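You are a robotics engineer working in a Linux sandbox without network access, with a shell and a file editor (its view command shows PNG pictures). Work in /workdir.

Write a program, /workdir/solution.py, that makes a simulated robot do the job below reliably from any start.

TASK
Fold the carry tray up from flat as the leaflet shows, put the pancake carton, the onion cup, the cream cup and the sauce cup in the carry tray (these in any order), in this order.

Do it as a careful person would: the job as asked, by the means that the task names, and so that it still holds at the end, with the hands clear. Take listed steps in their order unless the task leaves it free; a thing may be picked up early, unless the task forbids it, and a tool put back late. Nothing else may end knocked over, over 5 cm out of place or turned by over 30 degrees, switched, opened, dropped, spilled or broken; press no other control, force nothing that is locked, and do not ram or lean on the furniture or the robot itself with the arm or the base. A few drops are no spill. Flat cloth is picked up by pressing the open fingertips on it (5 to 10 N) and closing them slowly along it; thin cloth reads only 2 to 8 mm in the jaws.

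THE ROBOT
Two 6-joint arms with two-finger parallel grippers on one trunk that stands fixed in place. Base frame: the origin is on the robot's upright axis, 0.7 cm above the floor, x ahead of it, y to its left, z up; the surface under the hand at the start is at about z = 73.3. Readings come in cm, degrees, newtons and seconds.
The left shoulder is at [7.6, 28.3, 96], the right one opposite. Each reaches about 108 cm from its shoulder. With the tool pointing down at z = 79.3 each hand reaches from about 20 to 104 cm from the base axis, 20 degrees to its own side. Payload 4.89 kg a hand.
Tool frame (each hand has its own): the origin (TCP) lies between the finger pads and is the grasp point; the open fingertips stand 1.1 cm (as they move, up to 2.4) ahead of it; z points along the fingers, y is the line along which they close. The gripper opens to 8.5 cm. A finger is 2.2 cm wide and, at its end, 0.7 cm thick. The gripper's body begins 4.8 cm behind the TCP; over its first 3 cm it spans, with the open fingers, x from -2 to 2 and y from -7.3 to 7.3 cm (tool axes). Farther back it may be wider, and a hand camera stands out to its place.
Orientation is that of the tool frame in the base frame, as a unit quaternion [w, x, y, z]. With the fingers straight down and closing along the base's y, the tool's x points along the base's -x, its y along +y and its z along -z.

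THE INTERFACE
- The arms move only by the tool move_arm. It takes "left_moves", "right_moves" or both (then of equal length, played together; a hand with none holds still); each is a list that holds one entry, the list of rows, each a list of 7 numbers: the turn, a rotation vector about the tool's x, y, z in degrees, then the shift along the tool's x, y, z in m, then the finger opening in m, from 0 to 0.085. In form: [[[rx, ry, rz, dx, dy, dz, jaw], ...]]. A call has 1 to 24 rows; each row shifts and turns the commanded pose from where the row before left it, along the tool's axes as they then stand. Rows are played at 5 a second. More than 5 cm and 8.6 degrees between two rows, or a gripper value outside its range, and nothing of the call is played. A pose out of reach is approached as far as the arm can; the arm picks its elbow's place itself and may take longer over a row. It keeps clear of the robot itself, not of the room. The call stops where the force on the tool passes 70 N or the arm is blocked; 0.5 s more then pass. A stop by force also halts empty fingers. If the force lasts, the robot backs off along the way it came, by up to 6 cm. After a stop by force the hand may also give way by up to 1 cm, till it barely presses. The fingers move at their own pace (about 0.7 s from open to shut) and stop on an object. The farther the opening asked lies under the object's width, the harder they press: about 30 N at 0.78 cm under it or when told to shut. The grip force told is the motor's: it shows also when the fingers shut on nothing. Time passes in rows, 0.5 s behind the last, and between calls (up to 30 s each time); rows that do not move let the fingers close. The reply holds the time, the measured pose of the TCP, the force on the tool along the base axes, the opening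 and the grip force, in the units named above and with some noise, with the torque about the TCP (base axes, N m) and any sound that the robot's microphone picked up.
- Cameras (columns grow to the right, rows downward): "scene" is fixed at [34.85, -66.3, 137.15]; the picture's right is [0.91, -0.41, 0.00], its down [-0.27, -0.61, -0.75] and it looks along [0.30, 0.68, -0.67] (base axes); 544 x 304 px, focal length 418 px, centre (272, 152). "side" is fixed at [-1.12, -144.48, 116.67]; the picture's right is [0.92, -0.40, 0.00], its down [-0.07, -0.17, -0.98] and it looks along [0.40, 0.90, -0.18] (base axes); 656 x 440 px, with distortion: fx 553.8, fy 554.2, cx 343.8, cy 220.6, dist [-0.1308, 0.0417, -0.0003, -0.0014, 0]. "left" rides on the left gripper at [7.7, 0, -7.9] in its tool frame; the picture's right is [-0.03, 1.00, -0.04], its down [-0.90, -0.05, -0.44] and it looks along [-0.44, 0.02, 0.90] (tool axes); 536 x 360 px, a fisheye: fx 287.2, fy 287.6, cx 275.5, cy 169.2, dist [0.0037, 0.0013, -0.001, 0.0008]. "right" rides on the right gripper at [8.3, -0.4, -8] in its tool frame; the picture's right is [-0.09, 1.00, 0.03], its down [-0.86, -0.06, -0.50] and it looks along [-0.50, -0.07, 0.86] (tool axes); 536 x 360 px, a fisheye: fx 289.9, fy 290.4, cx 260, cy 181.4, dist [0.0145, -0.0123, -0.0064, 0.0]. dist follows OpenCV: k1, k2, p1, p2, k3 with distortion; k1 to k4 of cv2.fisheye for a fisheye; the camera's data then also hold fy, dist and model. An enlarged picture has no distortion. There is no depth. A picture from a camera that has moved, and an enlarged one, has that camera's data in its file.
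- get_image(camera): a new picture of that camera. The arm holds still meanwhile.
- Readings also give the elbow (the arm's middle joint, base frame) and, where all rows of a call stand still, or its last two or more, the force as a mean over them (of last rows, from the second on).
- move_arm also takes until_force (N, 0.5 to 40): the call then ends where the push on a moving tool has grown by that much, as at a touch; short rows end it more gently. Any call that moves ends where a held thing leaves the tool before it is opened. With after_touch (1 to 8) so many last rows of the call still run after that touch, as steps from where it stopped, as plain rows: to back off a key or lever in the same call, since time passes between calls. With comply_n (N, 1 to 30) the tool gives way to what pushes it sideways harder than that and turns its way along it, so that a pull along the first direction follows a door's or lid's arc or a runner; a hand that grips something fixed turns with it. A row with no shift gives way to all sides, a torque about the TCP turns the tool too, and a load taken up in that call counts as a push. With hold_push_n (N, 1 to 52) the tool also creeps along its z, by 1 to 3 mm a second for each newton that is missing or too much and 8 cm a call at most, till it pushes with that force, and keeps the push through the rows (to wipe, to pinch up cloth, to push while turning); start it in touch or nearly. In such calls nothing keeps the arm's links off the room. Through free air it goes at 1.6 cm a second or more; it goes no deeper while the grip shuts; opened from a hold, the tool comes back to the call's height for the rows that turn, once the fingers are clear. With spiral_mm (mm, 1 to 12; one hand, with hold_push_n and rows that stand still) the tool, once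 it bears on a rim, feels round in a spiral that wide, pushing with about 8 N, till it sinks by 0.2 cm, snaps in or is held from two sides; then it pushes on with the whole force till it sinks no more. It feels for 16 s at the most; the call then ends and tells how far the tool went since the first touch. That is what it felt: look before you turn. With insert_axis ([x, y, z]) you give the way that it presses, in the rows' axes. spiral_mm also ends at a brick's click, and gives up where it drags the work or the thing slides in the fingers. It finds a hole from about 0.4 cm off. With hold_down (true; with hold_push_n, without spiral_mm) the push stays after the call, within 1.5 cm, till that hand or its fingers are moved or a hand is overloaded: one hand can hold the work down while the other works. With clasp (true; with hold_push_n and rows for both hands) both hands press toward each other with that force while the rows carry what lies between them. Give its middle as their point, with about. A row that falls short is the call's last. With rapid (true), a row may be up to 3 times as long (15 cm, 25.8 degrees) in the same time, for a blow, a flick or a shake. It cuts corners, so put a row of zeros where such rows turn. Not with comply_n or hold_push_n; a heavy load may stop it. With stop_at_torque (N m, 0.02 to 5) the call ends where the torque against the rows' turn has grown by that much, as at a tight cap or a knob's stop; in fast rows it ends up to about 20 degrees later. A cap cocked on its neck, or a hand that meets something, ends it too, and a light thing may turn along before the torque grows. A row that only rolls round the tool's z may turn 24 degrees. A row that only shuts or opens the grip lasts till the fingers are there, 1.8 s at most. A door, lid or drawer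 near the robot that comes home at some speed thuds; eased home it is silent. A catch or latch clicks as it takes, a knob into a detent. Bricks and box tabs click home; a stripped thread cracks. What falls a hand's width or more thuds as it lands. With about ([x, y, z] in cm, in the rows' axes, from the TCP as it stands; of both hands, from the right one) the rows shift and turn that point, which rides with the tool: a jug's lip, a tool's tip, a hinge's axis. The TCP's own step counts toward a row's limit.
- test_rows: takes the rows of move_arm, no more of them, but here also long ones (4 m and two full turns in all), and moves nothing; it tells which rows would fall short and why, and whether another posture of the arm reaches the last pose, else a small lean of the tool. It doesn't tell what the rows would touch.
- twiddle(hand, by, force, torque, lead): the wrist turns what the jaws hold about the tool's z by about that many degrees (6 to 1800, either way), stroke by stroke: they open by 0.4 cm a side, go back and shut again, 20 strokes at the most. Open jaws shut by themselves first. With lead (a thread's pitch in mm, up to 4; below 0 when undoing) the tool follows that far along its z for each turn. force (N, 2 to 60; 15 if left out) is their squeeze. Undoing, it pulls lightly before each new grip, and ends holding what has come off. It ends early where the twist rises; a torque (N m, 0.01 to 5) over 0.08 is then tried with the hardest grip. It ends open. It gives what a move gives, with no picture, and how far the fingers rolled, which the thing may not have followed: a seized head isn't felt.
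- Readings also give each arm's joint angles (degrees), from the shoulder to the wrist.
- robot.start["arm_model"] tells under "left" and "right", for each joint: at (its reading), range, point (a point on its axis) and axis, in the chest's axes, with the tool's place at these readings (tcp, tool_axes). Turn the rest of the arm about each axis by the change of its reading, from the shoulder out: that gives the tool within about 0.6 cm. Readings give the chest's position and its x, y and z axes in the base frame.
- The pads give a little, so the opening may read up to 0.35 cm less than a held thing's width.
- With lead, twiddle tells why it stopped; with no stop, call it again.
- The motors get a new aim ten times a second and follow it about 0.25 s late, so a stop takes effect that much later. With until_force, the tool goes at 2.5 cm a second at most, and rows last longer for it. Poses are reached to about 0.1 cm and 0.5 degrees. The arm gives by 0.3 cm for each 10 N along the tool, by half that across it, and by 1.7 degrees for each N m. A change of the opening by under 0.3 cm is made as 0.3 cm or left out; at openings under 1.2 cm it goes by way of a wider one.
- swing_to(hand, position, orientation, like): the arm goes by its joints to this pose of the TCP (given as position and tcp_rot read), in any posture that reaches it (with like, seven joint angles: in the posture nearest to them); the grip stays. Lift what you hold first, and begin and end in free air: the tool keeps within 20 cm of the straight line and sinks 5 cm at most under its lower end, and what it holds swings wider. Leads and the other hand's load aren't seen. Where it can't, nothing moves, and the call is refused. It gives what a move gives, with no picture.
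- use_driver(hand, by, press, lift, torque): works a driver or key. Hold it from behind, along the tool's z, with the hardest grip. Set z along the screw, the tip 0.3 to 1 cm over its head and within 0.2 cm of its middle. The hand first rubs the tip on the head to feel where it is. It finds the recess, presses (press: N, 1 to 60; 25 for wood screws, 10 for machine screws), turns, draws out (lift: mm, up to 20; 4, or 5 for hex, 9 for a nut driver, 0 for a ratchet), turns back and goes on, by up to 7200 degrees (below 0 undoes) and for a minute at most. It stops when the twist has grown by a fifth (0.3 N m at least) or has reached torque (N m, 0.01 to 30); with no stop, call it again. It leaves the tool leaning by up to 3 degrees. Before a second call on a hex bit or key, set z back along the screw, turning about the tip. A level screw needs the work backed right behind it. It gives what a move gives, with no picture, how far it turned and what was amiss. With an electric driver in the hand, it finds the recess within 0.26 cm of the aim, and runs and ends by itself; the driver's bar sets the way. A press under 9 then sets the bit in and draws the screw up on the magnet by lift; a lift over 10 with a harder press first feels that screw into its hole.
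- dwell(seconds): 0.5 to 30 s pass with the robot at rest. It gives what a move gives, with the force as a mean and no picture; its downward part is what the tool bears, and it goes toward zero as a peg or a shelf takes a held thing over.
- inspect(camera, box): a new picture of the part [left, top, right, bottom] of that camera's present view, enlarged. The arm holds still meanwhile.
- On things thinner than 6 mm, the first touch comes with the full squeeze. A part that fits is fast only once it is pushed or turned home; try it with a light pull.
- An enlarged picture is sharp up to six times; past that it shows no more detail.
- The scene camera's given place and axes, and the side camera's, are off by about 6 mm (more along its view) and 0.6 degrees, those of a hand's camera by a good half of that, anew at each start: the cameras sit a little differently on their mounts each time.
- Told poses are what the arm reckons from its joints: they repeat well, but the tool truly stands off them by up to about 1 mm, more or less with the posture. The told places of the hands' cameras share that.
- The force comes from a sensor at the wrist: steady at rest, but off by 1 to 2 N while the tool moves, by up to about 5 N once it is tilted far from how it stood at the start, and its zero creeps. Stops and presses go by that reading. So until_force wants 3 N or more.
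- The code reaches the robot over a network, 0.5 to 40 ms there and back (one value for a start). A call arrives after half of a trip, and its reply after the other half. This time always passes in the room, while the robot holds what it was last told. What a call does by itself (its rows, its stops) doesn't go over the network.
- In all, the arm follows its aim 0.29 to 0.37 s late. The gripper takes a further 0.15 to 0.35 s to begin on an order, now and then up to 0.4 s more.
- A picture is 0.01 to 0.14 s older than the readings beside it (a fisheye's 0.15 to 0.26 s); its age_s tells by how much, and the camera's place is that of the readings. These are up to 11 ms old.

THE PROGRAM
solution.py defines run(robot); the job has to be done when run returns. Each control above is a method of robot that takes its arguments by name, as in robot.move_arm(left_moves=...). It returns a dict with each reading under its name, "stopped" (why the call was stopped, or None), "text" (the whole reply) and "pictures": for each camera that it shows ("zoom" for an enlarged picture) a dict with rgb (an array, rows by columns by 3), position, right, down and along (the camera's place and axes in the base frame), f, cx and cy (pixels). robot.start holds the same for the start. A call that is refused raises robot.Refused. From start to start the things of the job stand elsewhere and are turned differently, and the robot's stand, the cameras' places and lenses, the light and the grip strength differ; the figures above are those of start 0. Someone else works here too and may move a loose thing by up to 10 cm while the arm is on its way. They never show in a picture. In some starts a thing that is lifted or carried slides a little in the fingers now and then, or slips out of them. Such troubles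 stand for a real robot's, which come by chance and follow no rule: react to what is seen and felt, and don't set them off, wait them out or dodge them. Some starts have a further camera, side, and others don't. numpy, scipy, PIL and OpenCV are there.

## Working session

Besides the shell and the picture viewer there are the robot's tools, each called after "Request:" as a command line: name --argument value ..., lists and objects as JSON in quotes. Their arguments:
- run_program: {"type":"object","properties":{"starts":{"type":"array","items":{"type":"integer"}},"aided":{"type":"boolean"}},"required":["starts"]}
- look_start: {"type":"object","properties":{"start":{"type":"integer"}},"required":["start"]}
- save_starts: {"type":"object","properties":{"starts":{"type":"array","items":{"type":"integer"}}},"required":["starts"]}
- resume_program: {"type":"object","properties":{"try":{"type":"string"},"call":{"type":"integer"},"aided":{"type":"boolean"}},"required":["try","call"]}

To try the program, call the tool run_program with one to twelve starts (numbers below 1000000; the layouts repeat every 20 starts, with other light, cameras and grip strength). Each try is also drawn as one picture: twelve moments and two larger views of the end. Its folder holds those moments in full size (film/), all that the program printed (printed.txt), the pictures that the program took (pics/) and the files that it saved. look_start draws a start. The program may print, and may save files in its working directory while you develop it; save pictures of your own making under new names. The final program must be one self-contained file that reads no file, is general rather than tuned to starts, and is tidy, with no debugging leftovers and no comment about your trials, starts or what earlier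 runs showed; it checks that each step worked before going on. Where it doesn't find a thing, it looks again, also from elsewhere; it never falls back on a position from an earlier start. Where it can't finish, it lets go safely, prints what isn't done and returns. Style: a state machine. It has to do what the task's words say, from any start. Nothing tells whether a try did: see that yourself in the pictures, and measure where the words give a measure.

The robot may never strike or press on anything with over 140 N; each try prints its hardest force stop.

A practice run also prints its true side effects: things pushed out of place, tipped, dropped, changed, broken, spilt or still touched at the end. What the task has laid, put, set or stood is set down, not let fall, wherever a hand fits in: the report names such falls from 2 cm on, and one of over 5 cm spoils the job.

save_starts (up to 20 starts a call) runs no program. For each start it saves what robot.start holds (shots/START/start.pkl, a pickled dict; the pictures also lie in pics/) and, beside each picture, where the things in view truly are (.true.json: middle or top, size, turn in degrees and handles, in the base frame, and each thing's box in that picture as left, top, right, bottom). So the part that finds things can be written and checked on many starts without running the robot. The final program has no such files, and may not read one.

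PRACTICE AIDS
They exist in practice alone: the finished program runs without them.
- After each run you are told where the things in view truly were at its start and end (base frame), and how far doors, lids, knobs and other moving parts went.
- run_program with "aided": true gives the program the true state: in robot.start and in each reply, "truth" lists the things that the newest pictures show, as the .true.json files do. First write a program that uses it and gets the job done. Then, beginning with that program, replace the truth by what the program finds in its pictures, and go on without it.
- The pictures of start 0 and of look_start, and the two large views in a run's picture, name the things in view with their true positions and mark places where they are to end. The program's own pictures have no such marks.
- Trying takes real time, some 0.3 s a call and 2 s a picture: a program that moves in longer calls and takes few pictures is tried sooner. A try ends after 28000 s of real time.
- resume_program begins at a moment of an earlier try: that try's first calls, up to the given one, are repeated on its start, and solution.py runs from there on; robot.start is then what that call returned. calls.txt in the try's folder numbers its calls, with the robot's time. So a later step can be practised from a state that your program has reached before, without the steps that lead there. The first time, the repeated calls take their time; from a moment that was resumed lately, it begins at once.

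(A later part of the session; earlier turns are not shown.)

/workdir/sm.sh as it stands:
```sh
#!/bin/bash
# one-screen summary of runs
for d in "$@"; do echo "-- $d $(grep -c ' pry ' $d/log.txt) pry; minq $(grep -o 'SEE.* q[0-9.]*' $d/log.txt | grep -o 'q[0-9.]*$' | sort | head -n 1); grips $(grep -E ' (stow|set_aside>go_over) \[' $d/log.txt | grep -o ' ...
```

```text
truly, parts that move: carry tray right inner wall turns from 90 (shut) to 0 (open) degrees: 0 at the start, 0 to 134 on the way, 85.5 at the end; carry tray right wall top turns from 90 (shut) to 0 (open) degrees: 0 at the start, 0 to 95 on the way, 93.7 at the end; carry tray left front ear turns from 90 (shut) to 0 (open) degrees: 0 at the start, -24.8 to 142.1 on the way, 89.6 at the end; carry tray right outer wall turns from 90 (shut) to 0 (open) degrees: 0 at the start, -0.1 to 90.6 on the way, 89.5 at the end; carry tray right back ear turns from 90 (shut) to 0 (open) degrees: 0 at the start, -27.9 to 144.4 on the way, 89.6 at the end; carry tray right front ear turns from 90 (shut) to 0 (open) degrees: 0 at the start, -24.8 to 143.5 on the way, 89.6 at the end; carry tray left inner wall turns from 90 (shut) to 0 (open) degrees: 0 at the start, 0 to 141.1 on the way, 85.8 at the end; carry tray left wall top turns from 90 (shut) to 0 (open) degrees: 0 at the start, 0 to 95.2 on the way, 93.4 at the end
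LIFT_END: stopped in row 1 (left hand): the force on the tool passed its limit at 70 N (the readings are from after the stop); the commanded pose is now the measured one

start 26: the program ran to its end; ended at 735 s after 292 calls; force stops 0; side effects: none; picture: runs/040_start26/film.png
truly, at the start (base frame, cm): carry tray middle [52.5, 0.0, 74.4], turned -91.0 degrees; pancake carton middle [45.8, 33.5, 76.3], turned 147.0 degrees; carry tray inside top [52.9, 0.0, 74.6], turned -91.0 degrees; onion cup middle [57.8, 34.6, 75.9], turned -116.0 degrees; cream cup middle [45.4, -27.5, 75.9], turned -41.0 degrees; sauce cup middle [64.7, -25.7, 75.9], turned -94.0 degrees; carry tray right back ear middle [62.4, -12.6, 74.4], turned to 0.0 degrees (shut 90.0, open 0.0); carry tray right inner wall middle [52.2, -17.4, 74.4], turned to 0.0 degrees (shut 90.0, open 0.0); carry tray right wall top middle [52.2, -14.6, 74.4], turned to 0.0 degrees (shut 90.0, open 0.0); carry tray right outer wall middle [52.3, -11.8, 74.4], turned to 0.0 degrees (shut 90.0, open 0.0); carry tray left inner wall middle [52.8, 17.4, 74.4], turned to 0.0 degrees (shut 90.0, open 0.0); carry tray back wall middle [62.8, -0.1, 74.4], turned to 0.0 degrees (shut 90.0, open 0.0); carry tray left wall top middle [52.7, 14.7, 74.4], turned to 0.0 degrees (shut 90.0, open 0.0); carry tray left back ear middle [62.9, 12.3, 74.4], turned to 0.0 degrees (shut 90.0, open 0.0); carry tray left outer wall middle [52.7, 11.9, 74.4], turned to 0.0 degrees (shut 90.0, open 0.0); carry tray left front ear middle [42.5, 12.7, 74.4], turned to 0.0 degrees (shut 90.0, open 0.0)
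truly, at the end (base frame, cm): carry tray middle [52.5, 0.2, 74.4], turned -89.0 degrees; pancake carton middle [50.1, -2.6, 76.6], turned 91.0 degrees; carry tray inside top [52.9, 0.2, 74.6], turned -89.0 degrees; onion cup middle [50.0, 5.0, 76.2], turned -175.0 degrees; cream cup middle [55.8, 4.0, 76.2], turned -71.0 degrees; sauce cup middle [56.2, -3.2, 76.2], turned -123.0 degrees; carry tray right wall top middle [52.6, -8.8, 79.4], turned to 93.4 degrees (shut 90.0, open 0.0); carry tray left wall top middle [52.3, 9.2, 79.4], turned to 93.5 degrees (shut 90.0, open 0.0); carry tray right outer wall middle [52.6, -9.2, 76.9], turned to 89.4 degrees (shut 90.0, open 0.0); carry tray left outer wall middle [52.3, 9.6, 76.9], turned to 89.4 degrees (shut 90.0, open 0.0); carry tray right front ear middle [48.3, -8.9, 76.8], turned to 89.6 degrees (shut 90.0, open 0.0); carry tray right inner wall middle [52.6, -8.4, 76.9], turned to 85.7 degrees (shut 90.0, open 0.0); carry tray left front ear middle [47.9, 9.1, 76.8], turned to 89.6 degrees (shut 90.0, open 0.0); carry tray left inner wall middle [52.3, 8.8, 76.9], turned to 85.7 degrees (shut 90.0, open 0.0); carry tray right back ear middle [57.0, -8.7, 76.8], turned to 89.6 degrees (shut 90.0, open 0.0); carry tray left back ear middle [56.7, 9.3, 76.8], turned to 89.6 degrees (shut 90.0, open 0.0)
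truly, parts that move: carry tray right back ear turns from 90 (shut) to 0 (open) degrees: 0 at the start, -21.8 to 144.6 on the way, 89.6 at the end; carry tray right inner wall turns from 90 (shut) to 0 (open) degrees: 0 at the start, 0 to 133.6 on the way, 85.7 at the end; carry tray right wall top turns from 90 (shut) to 0 (open) degrees: 0 at the start, 0 to 95.2 on the way, 93.4 at the end; carry tray right outer wall turns from 90 (shut) to 0 (open) degrees: 0 at the start, -0.1 to 90.6 on the way, 89.4 at the end; carry tray left inner wall turns from 90 (shut) to 0 (open) degrees: 0 at the start, 0 to 138 on the way, 85.7 at the end; carry tray back wall turns from 90 (shut) to 0 (open) degrees: 0 at the start, 0 to 143.9 on the way, 89.3 at the end; carry tray left wall top turns from 90 (shut) to 0 (open) degrees: 0 at the start, 0 to 95.2 on the way, 93.5 at the end; carry tray left back ear turns from 90 (shut) to 0 (open) degrees: 0 at the start, -21.8 to 144.8 on the way, 89.6 at the end

start 28: the program ran to its end; ended at 861 s after 344 calls; force stops 3, the hardest at 98 N; side effects: none; picture: runs/040_start28/film.png
truly, at the start (base frame, cm): carry tray middle [49.7, -3.2, 74.0], turned -120.0 degrees; pancake carton middle [48.4, 21.8, 75.9], turned -38.0 degrees; carry tray inside top [50.1, -3.4, 74.1], turned -120.0 degrees; onion cup middle [61.9, 23.0, 75.6], turned -100.0 degrees; cream cup middle [47.8, -43.0, 75.6], turned -71.0 degrees; sauce cup middle [58.2, -41.9, 75.6], turned -110.0 degrees; carry tray left inner wall middle [59.2, 13.0, 74.0], turned to 0.0 degrees (shut 90.0, open 0.0); carry tray left wall top middle [57.7, 10.5, 74.0], turned to 0.0 degrees (shut 90.0, open 0.0); carry tray left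 front ear middle [47.9, 13.1, 74.0], turned to 0.0 degrees (shut 90.0, open 0.0); carry tray left outer wall middle [56.3, 7.9, 74.0], turned to 0.0 degrees (shut 90.0, open 0.0); carry tray left back ear middle [64.9, 3.2, 74.0], turned to 0.0 degrees (shut 90.0, open 0.0); carry tray front wall middle [41.1, 1.8, 74.0], turned to 0.0 degrees (shut 90.0, open 0.0); leaflet middle [80.3, -2.2, 87.1], turned -100.0 degrees; carry tray right back ear middle [51.6, -19.6, 74.0], turned to 0.0 degrees (shut 90.0, open 0.0); carry tray back wall middle [58.3, -8.3, 74.0], turned to 0.0 degrees (shut 90.0, open 0.0); carry tray right inner wall middle [40.3, -19.5, 74.0], turned to 0.0 degrees (shut 90.0, open 0.0)
truly, at the end (base frame, cm): carry tray middle [49.6, -3.4, 74.0], turned -119.0 degrees; pancake carton middle [46.3, -4.5, 76.2], turned -119.0 degrees; carry tray inside top [50.0, -3.6, 74.1], turned -119.0 degrees; onion cup middle [50.0, 2.3, 75.9], turned -175.0 degrees; cream cup middle [54.4, -1.7, 75.9], turned -114.0 degrees; sauce cup middle [50.8, -8.1, 75.9], turned -149.0 degrees; carry tray right wall top middle [44.7, -12.1, 79.2], turned to 93.3 degrees (shut 90.0, open 0.0); carry tray left wall top middle [54.5, 5.2, 79.2], turned to 93.5 degrees (shut 90.0, open 0.0); carry tray right outer wall middle [44.6, -12.4, 76.6], turned to 89.5 degrees (shut 90.0, open 0.0); carry tray left outer wall middle [54.7, 5.5, 76.6], turned to 89.5 degrees (shut 90.0, open 0.0); carry tray right front ear middle [41.2, -10.1, 76.5], turned to 89.6 degrees (shut 90.0, open 0.0); carry tray right inner wall middle [44.9, -11.8, 76.6], turned to 85.9 degrees (shut 90.0, open 0.0); carry tray left front ear middle [51.0, 7.2, 76.5], turned to 89.6 degrees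 (shut 90.0, open 0.0); carry tray left inner wall middle [54.3, 4.9, 76.6], turned to 85.7 degrees (shut 90.0, open 0.0); carry tray right back ear middle [48.3, -14.1, 76.5], turned to 89.6 degrees (shut 90.0, open 0.0); carry tray left back ear middle [58.0, 3.2, 76.5], turned to 89.6 degrees (shut 90.0, open 0.0)
truly, parts that move: carry tray left inner wall turns from 90 (shut) to 0 (open) degrees: 0 at the start, 0 to 135.6 on the way, 85.7 at the end; carry tray left wall top turns from 90 (shut) to 0 (open) degrees: 0 at the start, 0 to 95.1 on the way, 93.5 at the end; carry tray left front ear turns from 90 (shut) to 0 (open) degrees: 0 at the start, -27.9 to 140.1 on the way, 89.6 at the end; carry tray left outer wall turns from 90 (shut) to 0 (open) degrees: 0 at the start, 0 to 90.6 on the way, 89.5 at the end; carry tray left back ear turns from 90 (shut) to 0 (open) degrees: 0 at the start, -27.9 to 147.3 on the way, 89.6 at the end; carry tray front wall turns from 90 (shut) to 0 (open) degrees: 0 at the start, 0 to 146.1 on the way, 89.3 at the end; carry tray right back ear turns from 90 (shut) to 0 (open) degrees: 0 at the start, -27.9 to 143.3 on the way, 89.6 at the end; carry tray back wall turns from 90 (shut) to 0 (open) degrees: 0 at the start, 0 to 146.6 on the way, 89.3 at the end
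CREASE: stopped in row 7 (right hand): the force on the tool passed its limit at 98 N (the readings are from after the stop); the commanded pose is now the measured one
CREASE: stopped in row 10 (right hand): the force on the tool passed its limit at 70 N (the readings are from after the stop); the commanded pose is now the measured one
CREASE: stopped in row 8 (right hand): the force on the tool passed its limit at 95 N (the readings are from after the stop); the commanded pose is now the measured one

start 30: the program ran to its end; ended at 782 s after 327 calls; force stops 0; side effects: none; picture: runs/040_start30/film.png
truly, at the start (base frame, cm): carry tray middle [56.5, 5.5, 73.9], turned -92.0 degrees; pancake carton middle [48.3, 36.7, 75.7], turned -96.0 degrees; carry tray inside top [56.9, 5.4, 74.1], turned -92.0 degrees; onion cup middle [60.6, 41.0, 75.5], turned -68.0 degrees; cream cup middle [51.0, -17.3, 75.5], turned -49.0 degrees; sauce cup middle [72.0, -16.0, 75.5], turned -72.0 degrees; carry tray right back ear middle [66.1, -8.2, 73.9], turned to 0.0 degrees (shut 90.0, open 0.0); carry tray right inner wall middle [55.8, -12.4, 73.9], turned to 0.0 degrees (shut 90.0, open 0.0); carry tray right wall top middle [55.9, -9.7, 73.9], turned to 0.0 degrees (shut 90.0, open 0.0); carry tray right outer wall middle [56.0, -7.0, 73.9], turned to 0.0 degrees (shut 90.0, open 0.0); carry tray back wall middle [66.7, 5.0, 73.9], turned to 0.0 degrees (shut 90.0, open 0.0); carry tray right front ear middle [45.8, -7.3, 73.9], turned to 0.0 degrees (shut 90.0, open 0.0); carry tray front wall middle [46.3, 5.9, 73.9], turned to 0.0 degrees (shut 90.0, open 0.0); carry tray left inner wall middle [57.2, 23.3, 73.9], turned to 0.0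 degrees (shut 90.0, open 0.0); leaflet middle [92.2, 24.0, 87.1], turned -100.0 degrees; carry tray left wall top middle [57.1, 20.7, 73.9], turned to 0.0 degrees (shut 90.0, open 0.0)
truly, at the end (base frame, cm): carry tray middle [56.2, 5.4, 73.9], turned -92.0 degrees; pancake carton middle [53.4, 2.4, 76.0], turned -92.0 degrees; carry tray inside top [56.6, 5.3, 74.1], turned -92.0 degrees; onion cup middle [53.6, 10.5, 75.8], turned -129.0 degrees; cream cup middle [59.8, 9.0, 75.8], turned -80.0 degrees; sauce cup middle [59.5, 1.5, 75.8], turned -102.0 degrees; carry tray right wall top middle [55.9, -4.4, 78.7], turned to 93.6 degrees (shut 90.0, open 0.0); carry tray left wall top middle [56.5, 15.1, 78.7], turned to 93.5 degrees (shut 90.0, open 0.0); carry tray right outer wall middle [55.8, -4.7, 76.4], turned to 89.4 degrees (shut 90.0, open 0.0); carry tray left outer wall middle [56.5, 15.4, 76.4], turned to 89.4 degrees (shut 90.0, open 0.0); carry tray right front ear middle [51.5, -4.2, 76.3], turned to 89.6 degrees (shut 90.0, open 0.0); carry tray left front ear middle [52.1, 15.2, 76.3], turned to 89.6 degrees (shut 90.0, open 0.0); carry tray right inner wall middle [55.9, -4.0, 76.3], turned to 85.5 degrees (shut 90.0, open 0.0); carry tray left inner wall middle [56.5, 14.7, 76.3], turned to 85.6 degrees (shut 90.0, open 0.0); carry tray left back ear middle [60.9, 14.9, 76.3], turned to 89.6 degrees (shut 90.0, open 0.0); carry tray right back ear middle [60.2, -4.5, 76.3], turned to 89.6 degrees (shut 90.0, open 0.0)
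truly, parts that move: carry tray right back ear turns from 90 (shut) to 0 (open) degrees: 0 at the start, -21.9 to 143.1 on the way, 89.6 at the end; carry tray right inner wall turns from 90 (shut) to 0 (open) degrees: 0 at the start, 0 to 136 on the way, 85.5 at the end; carry tray right wall top turns from 90 (shut) to 0 (open) degrees: 0 at the start, 0 to 95.2 on the way, 93.6 at the end; carry tray right outer wall turns from 90 (shut) to 0 (open) degrees: 0 at the start, -0.1 to 90.6 on the way, 89.4 at the end; carry tray back wall turns from 90 (shut) to 0 (open) degrees: 0 at the start, 0 to 143.9 on the way, 89.4 at the end; carry tray right front ear turns from 90 (shut) to 0 (open) degrees: 0 at the start, -23.6 to 143.6 on the way, 89.6 at the end; carry tray front wall turns from 90 (shut) to 0 (open) degrees: 0 at the start, 0 to 144.5 on the way, 89.4 at the end; carry tray left inner wall turns from 90 (shut) to 0 (open) degrees: 0 at the start, 0 to 139.7 on the way, 85.6 at the end

start 31: the program ran to its end; ended at 776 s after 320 calls; force stops 0; side effects: none; picture: runs/040_start31/film.png
truly, at the start (base frame, cm): carry tray middle [66.3, -2.6, 74.1], turned -43.0 degrees; pancake carton middle [59.1, 29.6, 75.9], turned 158.0 degrees; carry tray inside top [66.6, -2.3, 74.2], turned -43.0 degrees; onion cup middle [69.0, 29.3, 75.5], turned -58.0 degrees; cream cup middle [64.2, -29.4, 75.5], turned -129.0 degrees; sauce cup middle [80.6, -29.8, 75.5], turned -76.0 degrees; carry tray right front ear middle [69.2, -18.6, 74.1], turned to 0.0 degrees (shut 90.0, open 0.0); carry tray left back ear middle [63.4, 13.4, 74.1], turned to 0.0 degrees (shut 90.0, open 0.0); carry tray front wall middle [59.5, -9.9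, 74.1], turned to 0.0 degrees (shut 90.0, open 0.0); carry tray left inner wall middle [52.7, 10.0, 74.1], turned to 0.0 degrees (shut 90.0, open 0.0); carry tray left wall top middle [54.8, 8.0, 74.1], turned to 0.0 degrees (shut 90.0, open 0.0); carry tray left outer wall middle [57.0, 6.0, 74.1], turned to 0.0 degrees (shut 90.0, open 0.0); carry tray right outer wall middle [75.6, -11.2, 74.1], turned to 0.0 degrees (shut 90.0, open 0.0); carry tray right wall top middle [77.8, -13.2, 74.1], turned to 0.0 degrees (shut 90.0, open 0.0); carry tray right inner wall middle [80.0, -15.1, 74.1], turned to 0.0 degrees (shut 90.0, open 0.0); carry tray back wall middle [73.1, 4.8, 74.1], turned to 0.0 degrees (shut 90.0, open 0.0)
truly, at the end (base frame, cm): carry tray middle [66.1, -2.4, 74.1], turned -44.0 degrees; pancake carton middle [66.5, -6.2, 76.2], turned 136.0 degrees; carry tray inside top [66.3, -2.1, 74.2], turned -44.0 degrees; onion cup middle [60.9, -0.7, 75.8], turned -90.0 degrees; cream cup middle [66.4, 2.9, 75.8], turned -137.0 degrees; sauce cup middle [71.3, -2.3, 75.8], turned -83.0 degrees; carry tray left wall top middle [59.1, 4.3, 79.3], turned to 93.5 degrees (shut 90.0, open 0.0); carry tray right wall top middle [73.0, -9.2, 79.3], turned to 93.4 degrees (shut 90.0, open 0.0); carry tray left outer wall middle [58.9, 4.5, 76.7], turned to 89.5 degrees (shut 90.0, open 0.0); carry tray right outer wall middle [73.3, -9.4, 76.7], turned to 89.5 degrees (shut 90.0, open 0.0); carry tray left front ear middle [56.3, 1.4, 76.6], turned to 89.6 degrees (shut 90.0, open 0.0); carry tray right front ear middle [70.2, -12.1, 76.6], turned to 89.6 degrees (shut 90.0, open 0.0); carry tray left inner wall middle [59.4, 4.1, 76.7], turned to 85.7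 degrees (shut 90.0, open 0.0); carry tray right inner wall middle [72.8, -8.9, 76.7], turned to 85.8 degrees (shut 90.0, open 0.0); carry tray left back ear middle [62.0, 7.3, 76.6], turned to 89.6 degrees (shut 90.0, open 0.0); carry tray right back ear middle [75.9, -6.2, 76.6], turned to 89.6 degrees (shut 90.0, open 0.0)
truly, parts that move: carry tray right front ear turns from 90 (shut) to 0 (open) degrees: 0 at the start, -25.4 to 139.7 on the way, 89.6 at the end; carry tray left back ear turns from 90 (shut) to 0 (open) degrees: 0 at the start, -27.1 to 144.1 on the way, 89.6 at the end; carry tray front wall turns from 90 (shut) to 0 (open) degrees: 0 at the start, 0 to 145.3 on the way, 89.3 at the end; carry tray left inner wall turns from 90 (shut) to 0 (open) degrees: 0 at the start, 0 to 131.4 on the way, 85.7 at the end; carry tray left wall top turns from 90 (shut) to 0 (open) degrees: 0 at the start, 0 to 95.1 on the way, 93.5 at the end; carry tray left outer wall turns from 90 (shut) to 0 (open) degrees: 0 at the start, 0 to 90.5 on the way, 89.5 at the end; carry tray right outer wall turns from 90 (shut) to 0 (open) degrees: 0 at the start, 0 to 90.6 on the way, 89.5 at the end; carry tray right wall top turns from 90 (shut) to 0 (open) degrees: 0 at the start, 0 to 95.2 on the way, 93.4 at the end

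start 32: the program ran to its end; ended at 745 s after 320 calls; force stops 0; side effects: none; picture: runs/040_start32/film.png
truly, at the start (base frame, cm): carry tray middle [50.1, 13.6, 73.9], turned -90.0 degrees; pancake carton middle [43.5, 41.6, 75.8], turned 140.0 degrees; carry tray inside top [50.4, 13.6, 74.0], turned -90.0 degrees; onion cup middle [57.9, 49.1, 75.5], turned -68.0 degrees; cream cup middle [58.2, -21.1, 75.5], turned -75.0 degrees; sauce cup middle [72.5, -10.8, 75.5], turned -82.0 degrees; carry tray left back ear middle [59.2, 25.2, 73.9], turned to 0.0 degrees (shut 90.0, open 0.0); carry tray left inner wall middle [50.1, 30.7, 73.9], turned to 0.0 degrees (shut 90.0, open 0.0); carry tray left wall top middle [50.1, 27.9, 73.9], turned to 0.0 degrees (shut 90.0, open 0.0); carry tray left outer wall middle [50.1, 25.0, 73.9], turned to 0.0 degrees (shut 90.0, open 0.0); leaflet middle [86.8, 29.6, 87.0], turned -81.0 degrees; carry tray right inner wall middle [50.1, -3.6, 73.9], turned to 0.0 degrees (shut 90.0, open 0.0); carry tray right back ear middle [59.3, 2.0, 73.9], turned to 0.0 degrees (shut 90.0, open 0.0); carry tray right wall top middle [50.1, -0.8, 73.9], turned to 0.0 degrees (shut 90.0, open 0.0); carry tray right outer wall middle [50.1, 2.1, 73.9], turned to 0.0 degrees (shut 90.0, open 0.0); carry tray left front ear middle [40.9, 25.2, 73.9], turned to 0.0 degrees (shut 90.0, open 0.0)
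truly, at the end (base frame, cm): carry tray middle [49.4, 13.5, 73.9], turned -91.0 degrees; pancake carton middle [47.5, 10.8, 76.1], turned 89.0 degrees; carry tray inside top [49.8, 13.5, 74.0], turned -91.0 degrees; onion cup middle [47.7, 18.2, 75.8], turned -129.0 degrees; cream cup middle [53.0, 16.9, 75.8], turned -106.0 degrees; sauce cup middle [52.9, 10.0, 75.8], turned -112.0 degrees; carry tray right wall top middle [49.2, 4.9, 78.9], turned to 93.5 degrees (shut 90.0, open 0.0); carry tray left wall top middle [49.6, 22.2, 78.9], turned to 93.1 degrees (shut 90.0, open 0.0); carry tray right outer wall middle [49.2, 4.6, 76.4], turned to 89.4 degrees (shut 90.0, open 0.0); carry tray left outer wall middle [49.6, 22.5, 76.4], turned to 89.4 degrees (shut 90.0, open 0.0); carry tray right front ear middle [45.5, 5.0, 76.3], turned to 89.6 degrees (shut 90.0, open 0.0); carry tray left front ear middle [45.8, 22.2, 76.3], turned to 89.6 degrees (shut 90.0, open 0.0); carry tray right inner wall middle [49.2, 5.3, 76.4], turned to 85.7 degrees (shut 90.0, open 0.0); carry tray left inner wall middle [49.6, 21.8, 76.4], turned to 86.1 degrees (shut 90.0, open 0.0); carry tray left back ear middle [53.3, 22.1, 76.3], turned to 89.6 degrees (shut 90.0, open 0.0); carry tray right back ear middle [53.0, 4.8, 76.3], turned to 89.6 degrees (shut 90.0, open 0.0)
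truly, parts that move: carry tray left back ear turns from 90 (shut) to 0 (open) degrees: 0 at the start, -23.1 to 144 on the way, 89.6 at the end; carry tray left inner wall turns from 90 (shut) to 0 (open) degrees: 0 at the start, 0 to 137.1 on the way, 86.1 at the end; carry tray left wall top turns from 90 (shut) to 0 (open) degrees: 0 at the start, 0 to 95.2 on the way, 93.1 at the end; carry tray left outer wall turns from 90 (shut) to 0 (open) degrees: 0 at the start, 0 to 90.6 on the way, 89.4 at the end; carry tray right inner wall turns from 90 (shut) to 0 (open) degrees: 0 at the start, 0 to 133.4 on the way, 85.7 at the end; carry tray right back ear turns from 90 (shut) to 0 (open) degrees: 0 at the start, -23.1 to 142.5 on the way, 89.6 at the end; carry tray right wall top turns from 90 (shut) to 0 (open) degrees: 0 at the start, -0.1 to 95.3 on the way, 93.5 at the end; carry tray right outer wall turns from 90 (shut) to 0 (open) degrees: 0 at the start, -0.1 to 90.5 on the way, 89.4 at the end

start 34: the program ran to its end; ended at 735 s after 299 calls; force stops 0; side effects: none; picture: runs/040_start34/film.png
truly, at the start (base frame, cm): carry tray middle [65.6, 3.4, 74.3], turned -84.0 degrees; pancake carton middle [49.9, 36.2, 76.0], turned -79.0 degrees; carry tray inside top [65.9, 3.4, 74.4], turned -84.0 degrees; onion cup middle [66.9, 37.4, 75.9], turned -71.0 degrees; cream cup middle [64.6, -25.7, 75.9], turned -60.0 degrees; sauce cup middle [73.1, -27.7, 75.9], turned -96.0 degrees; carry tray right inner wall middle [67.5, -14.9, 74.3], turned to 0.0 degrees (shut 90.0, open 0.0); carry tray right wall top middle [67.2, -12.0, 74.3], turned to 0.0 degrees (shut 90.0, open 0.0); carry tray right front ear middle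 [57.6, -10.2, 74.3], turned to 0.0 degrees (shut 90.0, open 0.0); carry tray right outer wall middle [66.9, -9.1, 74.3], turned to 0.0 degrees (shut 90.0, open 0.0); carry tray left front ear middle [54.9, 14.9, 74.3], turned to 0.0 degrees (shut 90.0, open 0.0); carry tray right back ear middle [76.3, -8.2, 74.3], turned to 0.0 degrees (shut 90.0, open 0.0); carry tray left inner wall middle [63.6, 21.6, 74.3], turned to 0.0 degrees (shut 90.0, open 0.0); carry tray left wall top middle [63.9, 18.8, 74.3], turned to 0.0 degrees (shut 90.0, open 0.0); carry tray left outer wall middle [64.2, 15.8, 74.3], turned to 0.0 degrees (shut 90.0, open 0.0); carry tray front wall middle [56.1, 2.3, 74.3], turned to 0.0 degrees (shut 90.0, open 0.0)
truly, at the end (base frame, cm): carry tray middle [64.9, 3.7, 74.3], turned -87.0 degrees; pancake carton middle [63.0, 0.8, 76.3], turned -87.0 degrees; carry tray inside top [65.3, 3.7, 74.4], turned -87.0 degrees; onion cup middle [62.6, 8.4, 76.2], turned -130.0 degrees; cream cup middle [68.3, 7.4, 76.2], turned -88.0 degrees; sauce cup middle [69.0, 0.5, 76.2], turned -124.0 degrees; carry tray right wall top middle [65.4, -5.9, 79.5], turned to 93.6 degrees (shut 90.0, open 0.0); carry tray left wall top middle [64.5, 13.2, 79.5], turned to 93.3 degrees (shut 90.0, open 0.0); carry tray right outer wall middle [65.4, -6.2, 76.9], turned to 89.5 degrees (shut 90.0, open 0.0); carry tray left outer wall middle [64.4, 13.6, 76.9], turned to 89.5 degrees (shut 90.0, open 0.0); carry tray right front ear middle [61.6, -6.1, 76.8], turned to 89.6 degrees (shut 90.0, open 0.0); carry tray left front ear middle [60.6, 13.0, 76.8], turned to 89.6 degrees (shut 90.0, open 0.0); carry tray right inner wall middle [65.4, -5.5, 76.9], turned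 to 85.6 degrees (shut 90.0, open 0.0); carry tray left inner wall middle [64.5, 12.9, 76.9], turned to 85.9 degrees (shut 90.0, open 0.0); carry tray right back ear middle [69.3, -5.7, 76.8], turned to 89.6 degrees (shut 90.0, open 0.0); carry tray left back ear middle [68.3, 13.4, 76.8], turned to 89.6 degrees (shut 90.0, open 0.0)
truly, parts that move: carry tray right inner wall turns from 90 (shut) to 0 (open) degrees: 0 at the start, 0 to 135.6 on the way, 85.6 at the end; carry tray right wall top turns from 90 (shut) to 0 (open) degrees: 0 at the start, 0 to 95.2 on the way, 93.6 at the end; carry tray right front ear turns from 90 (shut) to 0 (open) degrees: 0 at the start, -25.7 to 140.9 on the way, 89.6 at the end; carry tray right outer wall turns from 90 (shut) to 0 (open) degrees: 0 at the start, 0 to 90.6 on the way, 89.5 at the end; carry tray left front ear turns from 90 (shut) to 0 (open) degrees: 0 at the start, -26 to 143.8 on the way, 89.6 at the end; carry tray right back ear turns from 90 (shut) to 0 (open) degrees: 0 at the start, -27.9 to 145.9 on the way, 89.6 at the end; carry tray left inner wall turns from 90 (shut) to 0 (open) degrees: 0 at the start, 0 to 133.4 on the way, 85.9 at the end; carry tray left wall top turns from 90 (shut) to 0 (open) degrees: 0 at the start, 0 to 95.1 on the way, 93.3 at the end

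start 36: the program ran to its end; ended at 791 s after 322 calls; force stops 0; side effects: none; picture: runs/040_start36/film.png
truly, at the start (base frame, cm): carry tray middle [63.7, -4.4, 73.3], turned -72.0 degrees; pancake carton middle [57.1, 26.5, 75.2], turned 35.0 degrees; carry tray inside top [64.1, -4.3, 73.4], turned -72.0 degrees; onion cup middle [72.9, 21.0, 74.8], turned -89.0 degrees; cream cup middle [48.9, -41.1, 74.8], turned -117.0 degrees; sauce cup middle [64.7, -37.8, 74.8], turned -89.0 degrees; carry tray left back ear middle [69.1, 11.3, 73.3], turned to 0.0 degrees (shut 90.0, open 0.0); carry tray left wall top middle [58.7, 10.6, 73.3], turned to 0.0 degrees (shut 90.0, open 0.0); carry tray left inner wall middle [57.8, 13.3, 73.3], turned to 0.0 degrees (shut 90.0, open 0.0); carry tray left outer wall middle [59.7, 7.7, 73.3], turned to 0.0 degrees (shut 90.0, open 0.0); carry tray right inner wall middle [69.7, -22.2, 73.3], turned to 0.0 degrees (shut 90.0, open 0.0); carry tray back wall middle [73.4, -1.2, 73.3], turned to 0.0 degrees (shut 90.0, open 0.0); carry tray right wall top middle [68.7, -19.4, 73.3], turned to 0.0 degrees (shut 90.0, open 0.0); carry tray right outer wall middle [67.8, -16.6, 73.3], turned to 0.0 degrees (shut 90.0, open 0.0); carry tray left front ear middle [50.0, 4.9, 73.3], turned to 0.0 degrees (shut 90.0, open 0.0); carry tray right front ear middle [58.4, -20.2, 73.3], turned to 0.0 degrees (shut 90.0, open 0.0)
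truly, at the end (base frame, cm): carry tray middle [63.5, -4.4, 73.3], turned -72.0 degrees; pancake carton middle [61.9, -8.0, 75.5], turned -73.0 degrees; carry tray inside top [63.9, -4.3, 73.4], turned -72.0 degrees; onion cup middle [59.7, -0.7, 75.1], turned -140.0 degrees; cream cup middle [65.7, 0.1, 75.1], turned -138.0 degrees; sauce cup middle [68.2, -6.8, 75.1], turned -111.0 degrees; carry tray left wall top middle [60.5, 5.0, 78.5], turned to 93.4 degrees (shut 90.0, open 0.0); carry tray right wall top middle [66.5, -13.8, 78.5], turned to 93.5 degrees (shut 90.0, open 0.0); carry tray left outer wall middle [60.4, 5.4, 75.9], turned to 89.5 degrees (shut 90.0, open 0.0); carry tray right outer wall middle [66.6, -14.1, 75.9], turned to 89.5 degrees (shut 90.0, open 0.0); carry tray left front ear middle [56.5, 3.8, 75.8], turned to 89.6 degrees (shut 90.0, open 0.0); carry tray right front ear middle [62.5, -15.1, 75.8], turned to 89.6 degrees (shut 90.0, open 0.0); carry tray left inner wall middle [60.6, 4.7, 75.9], turned to 85.8 degrees (shut 90.0, open 0.0); carry tray right inner wall middle [66.4, -13.4, 75.9], turned to 85.7 degrees (shut 90.0, open 0.0); carry tray left back ear middle [64.5, 6.3, 75.8], turned to 89.6 degrees (shut 90.0, open 0.0); carry tray right back ear middle [70.5, -12.5, 75.8], turned to 89.6 degrees (shut 90.0, open 0.0)
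truly, parts that move: carry tray left back ear turns from 90 (shut) to 0 (open) degrees: 0 at the start, -27.9 to 145.8 on the way, 89.6 at the end; carry tray left wall top turns from 90 (shut) to 0 (open) degrees: 0 at the start, 0 to 95.2 on the way, 93.4 at the end; carry tray left inner wall turns from 90 (shut) to 0 (open) degrees: 0 at the start, 0 to 133.3 on the way, 85.8 at the end; carry tray left outer wall turns from 90 (shut) to 0 (open) degrees: 0 at the start, 0 to 90.5 on the way, 89.5 at the end; carry tray right inner wall turns from 90 (shut) to 0 (open) degrees: 0 at the start, 0 to 138.7 on the way, 85.7 at the end; carry tray back wall turns from 90 (shut) to 0 (open) degrees: 0 at the start, 0 to 146.5 on the way, 89.3 at the end; carry tray right wall top turns from 90 (shut) to 0 (open) degrees: 0 at the start, 0 to 95.2 on the way, 93.5 at the end; carry tray right outer wall turns from 90 (shut) to 0 (open) degrees: 0 at the start, 0 to 90.6 on the way, 89.5 at the end

start 38: the program ran to its end; ended at 767 s after 320 calls; force stops 0; side effects: none; picture: runs/040_start38/film.png
truly, at the start (base frame, cm): carry tray middle [59.3, -17.9, 73.3], turned 88.0 degrees; pancake carton middle [61.9, 19.7, 75.0], turned 8.0 degrees; carry tray inside top [58.9, -17.9, 73.4], turned 88.0 degrees; onion cup middle [73.2, 16.2, 74.8], turned -126.0 degrees; cream cup middle [47.6, -43.5, 74.8], turned -108.0 degrees; sauce cup middle [58.2, -42.8, 74.8], turned -105.0 degrees; carry tray right inner wall middle [59.8, 0.2, 73.3], turned to 0.0 degrees (shut 90.0, open 0.0); carry tray right wall top middle [59.8, -2.6, 73.3], turned to 0.0 degrees (shut 90.0, open 0.0); carry tray right outer wall middle [59.7, -5.5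, 73.3], turned to 0.0 degrees (shut 90.0, open 0.0); carry tray right front ear middle [69.4, -5.5, 73.3], turned to 0.0 degrees (shut 90.0, open 0.0); carry tray left inner wall middle [58.8, -36.0, 73.3], turned to 0.0 degrees (shut 90.0, open 0.0); carry tray right back ear middle [50.0, -4.9, 73.3], turned to 0.0 degrees (shut 90.0, open 0.0); carry tray left wall top middle [58.9, -33.2, 73.3], turned to 0.0 degrees (shut 90.0, open 0.0); carry tray left outer wall middle [58.9, -30.3, 73.3], turned to 0.0 degrees (shut 90.0, open 0.0); carry tray left front ear middle [68.6, -30.9, 73.3], turned to 0.0 degrees (shut 90.0, open 0.0); carry tray left back ear middle [49.3, -30.3, 73.3], turned to 0.0 degrees (shut 90.0, open 0.0)
truly, at the end (base frame, cm): carry tray middle [59.0, -17.8, 73.3], turned 89.0 degrees; pancake carton middle [56.9, -20.7, 75.3], turned -90.0 degrees; carry tray inside top [58.6, -17.8, 73.4], turned 89.0 degrees; onion cup middle [57.1, -12.6, 75.1], turned 175.0 degrees; cream cup middle [62.7, -14.1, 75.1], turned -138.0 degrees; sauce cup middle [62.8, -21.4, 75.1], turned -136.0 degrees; carry tray right wall top middle [59.1, -8.2, 78.4], turned to 93.6 degrees (shut 90.0, open 0.0); carry tray left wall top middle [58.9, -27.3, 78.4], turned to 93.7 degrees (shut 90.0, open 0.0); carry tray right outer wall middle [59.1, -7.9, 75.8], turned to 89.5 degrees (shut 90.0, open 0.0); carry tray left outer wall middle [58.9, -27.6, 75.8], turned to 89.5 degrees (shut 90.0, open 0.0); carry tray right back ear middle [55.0, -8.2, 75.7], turned to 89.6 degrees (shut 90.0, open 0.0); carry tray left back ear middle [54.8, -27.2, 75.7], turned to 89.6 degrees (shut 90.0, open 0.0); carry tray right inner wall middle [59.1, -8.6, 75.8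], turned to 85.6 degrees (shut 90.0, open 0.0); carry tray left inner wall middle [58.9, -26.9, 75.8], turned to 85.5 degrees (shut 90.0, open 0.0); carry tray left front ear middle [62.9, -27.3, 75.7], turned to 89.6 degrees (shut 90.0, open 0.0); carry tray right front ear middle [63.1, -8.3, 75.7], turned to 89.6 degrees (shut 90.0, open 0.0)
truly, parts that move: carry tray right inner wall turns from 90 (shut) to 0 (open) degrees: 0 at the start, 0 to 140 on the way, 85.6 at the end; carry tray right wall top turns from 90 (shut) to 0 (open) degrees: 0 at the start, 0 to 95.2 on the way, 93.6 at the end; carry tray right outer wall turns from 90 (shut) to 0 (open) degrees: 0 at the start, 0 to 90.6 on the way, 89.5 at the end; carry tray right front ear turns from 90 (shut) to 0 (open) degrees: 0 at the start, -26 to 145.4 on the way, 89.6 at the end; carry tray left inner wall turns from 90 (shut) to 0 (open) degrees: 0 at the start, 0 to 134.8 on the way, 85.5 at the end; carry tray right back ear turns from 90 (shut) to 0 (open) degrees: 0 at the start, -27.9 to 141.8 on the way, 89.6 at the end; carry tray left wall top turns from 90 (shut) to 0 (open) degrees: 0 at the start, -0.2 to 95.3 on the way, 93.7 at the end; carry tray left outer wall turns from 90 (shut) to 0 (open) degrees: 0 at the start, -0.1 to 90.5 on the way, 89.5 at the end

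start 39: the program ran to its end; ended at 788 s after 327 calls; force stops 1, the hardest at 70 N; side effects: none; picture: runs/040_start39/film.png
truly, at the start (base frame, cm): carry tray middle [48.6, -8.5, 74.1], turned 91.0 degrees; pancake carton middle [44.3, 30.7, 75.8], turned -107.0 degrees; carry tray inside top [48.2, -8.5, 74.3], turned 91.0 degrees; onion cup middle [54.9, 30.3, 75.6], turned -60.0 degrees; cream cup middle [49.6, -33.6, 75.6], turned -95.0 degrees; sauce cup middle [59.0, -29.8, 75.6], turned -111.0 degrees; carry tray left front ear middle [58.6, -21.3, 74.1], turned to 0.0 degrees (shut 90.0, open 0.0); carry tray right inner wall middle [48.4, 9.5, 74.1], turned to 0.0 degrees (shut 90.0, open 0.0); carry tray left inner wall middle [48.9, -26.5, 74.1], turned to 0.0 degrees (shut 90.0, open 0.0); carry tray right wall top middle [48.4, 6.7, 74.1], turned to 0.0 degrees (shut 90.0, open 0.0); carry tray right front ear middle [58.2, 4.6, 74.1], turned to 0.0 degrees (shut 90.0, open 0.0); carry tray left wall top middle [48.9, -23.8, 74.1], turned to 0.0 degrees (shut 90.0, open 0.0); carry tray right outer wall middle [48.4, 3.9, 74.1], turned to 0.0 degrees (shut 90.0, open 0.0); carry tray left outer wall middle [48.8, -21.0, 74.1], turned to 0.0 degrees (shut 90.0, open 0.0); carry tray right back ear middle [38.7, 4.3, 74.1], turned to 0.0 degrees (shut 90.0, open 0.0); leaflet middle [78.3, -3.1, 87.2], turned -76.0 degrees
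truly, at the end (base frame, cm): carry tray middle [48.4, -8.3, 74.1], turned 89.0 degrees; pancake carton middle [45.9, -11.1, 76.1], turned -91.0 degrees; carry tray inside top [48.0, -8.3, 74.3], turned 89.0 degrees; onion cup middle [46.1, -3.3, 75.9], turned -120.0 degrees; cream cup middle [52.0, -4.9, 75.9], turned -126.0 degrees; sauce cup middle [52.4, -12.0, 75.9], turned -140.0 degrees; carry tray left wall top middle [48.2, -18.0, 79.0], turned to 93.3 degrees (shut 90.0, open 0.0); carry tray right wall top middle [48.5, 1.3, 79.0], turned to 93.2 degrees (shut 90.0, open 0.0); carry tray left outer wall middle [48.2, -18.3, 76.6], turned to 89.4 degrees (shut 90.0, open 0.0); carry tray right outer wall middle [48.5, 1.7, 76.6], turned to 89.4 degrees (shut 90.0, open 0.0); carry tray left back ear middle [44.1, -17.9, 76.5], turned to 89.6 degrees (shut 90.0, open 0.0); carry tray right back ear middle [44.3, 1.4, 76.5], turned to 89.6 degrees (shut 90.0, open 0.0); carry tray left inner wall middle [48.3, -17.6, 76.6], turned to 85.9 degrees (shut 90.0, open 0.0); carry tray right inner wall middle [48.5, 0.9, 76.6], turned to 85.9 degrees (shut 90.0, open 0.0); carry tray left front ear middle [52.4, -18.0, 76.5], turned to 89.6 degrees (shut 90.0, open 0.0); carry tray right front ear middle [52.6, 1.3, 76.5], turned to 89.6 degrees (shut 90.0, open 0.0)
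truly, parts that move: carry tray left front ear turns from 90 (shut) to 0 (open) degrees: 0 at the start, -23.7 to 144.1 on the way, 89.6 at the end; carry tray right inner wall turns from 90 (shut) to 0 (open) degrees: 0 at the start, 0 to 133.3 on the way, 85.9 at the end; carry tray left inner wall turns from 90 (shut) to 0 (open) degrees: 0 at the start, 0 to 138.5 on the way, 85.9 at the end; carry tray right wall top turns from 90 (shut) to 0 (open) degrees: 0 at the start, 0 to 95.2 on the way, 93.2 at the end; carry tray right front ear turns from 90 (shut) to 0 (open) degrees: 0 at the start, -23.7 to 143.8 on the way, 89.6 at the end; carry tray left wall top turns from 90 (shut) to 0 (open) degrees: 0 at the start, 0 to 95.1 on the way, 93.3 at the end; carry tray right outer wall turns from 90 (shut) to 0 (open) degrees: 0 at the start, 0 to 90.6 on the way, 89.4 at the end; carry tray left outer wall turns from 90 (shut) to 0 (open) degrees: 0 at the start, -0.1 to 90.6 on the way, 89.4 at the end
ROLL_END: stopped in row 5 (left hand): the force on the tool passed its limit at 70 N (the readings are from after the stop); the commanded pose is now the measured one
```

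```bash
cd /workdir && ./sm.sh runs/040*
```

```text
-- runs/040_start21 14 pry; minq q0.88; grips 14.0 16.1 13.4 15.2 16.5  END clicks 4 undone: 
!! FAILED roll_end an end wall is not between the fingers
-- runs/040_start23 12 pry; minq q0.88; grips 18.7 11.7 5.8 20.0  END clicks 4 undone: 
-- runs/040_start25 14 pry; minq q0.83; grips 20.5 9.8 19.8 19.0  END clicks 4 undone: 
!! FAILED lift_end stopped in row 1 (left hand): the force on the tool passed its limit at 70 N (the readings are from after the stop); the commanded pose is now the meas
-- runs/040_start26 13 pry; minq q0.94; grips 17.2 9.8 17.8 18.3  END clicks 4 undone: 
-- runs/040_start28 15 pry; minq q0.82; grips 17.0 11.2 17.0 18.4  END clicks 4 undone: 
!! FAILED crease stopped in row 7 (right hand): the force on the tool passed its limit at 98 N (the readings are from after the stop); the commanded pose is now the measu
!! FAILED crease stopped in row 10 (right hand): the force on the tool passed its limit at 70 N (the readings are from after the stop); the commanded pose is now the meas
!! FAILED crease stopped in row 8 (right hand): the force on the tool passed its limit at 95 N (the readings are from after the stop); the commanded pose is now the measu
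-- runs/040_start30 13 pry; minq q0.89; grips 19.6 18.4 10.1 18.7 19.1  END clicks 4 undone: 
-- runs/040_start31 17 pry; minq q0.91; grips 18.3 12.4 18.5 18.5  END clicks 4 undone: 
-- runs/040_start32 13 pry; minq q0.83; grips 20.5 6.6 20.1 20.5  END clicks 4 undone: 
-- runs/040_start34 12 pry; minq q0.88; grips 17.9 15.8 19.5 19.8  END clicks 4 undone: 
-- runs/040_start36 17 pry; minq q0.85; grips 16.8 14.1 16.7 17.5  END clicks 4 undone: 
-- runs/040_start38 12 pry; minq q0.94; grips 19.4 18.9 8.3 19.0 19.3  END clicks 4 undone: 
-- runs/040_start39 12 pry; minq q0.86; grips 16.7 17.3 14.7 18.2 17.7  END clicks 4 undone: 
!! FAILED roll_end stopped in row 5 (left hand): the force on the tool passed its limit at 70 N (the readings are from after the stop); the commanded pose is now the meas
```

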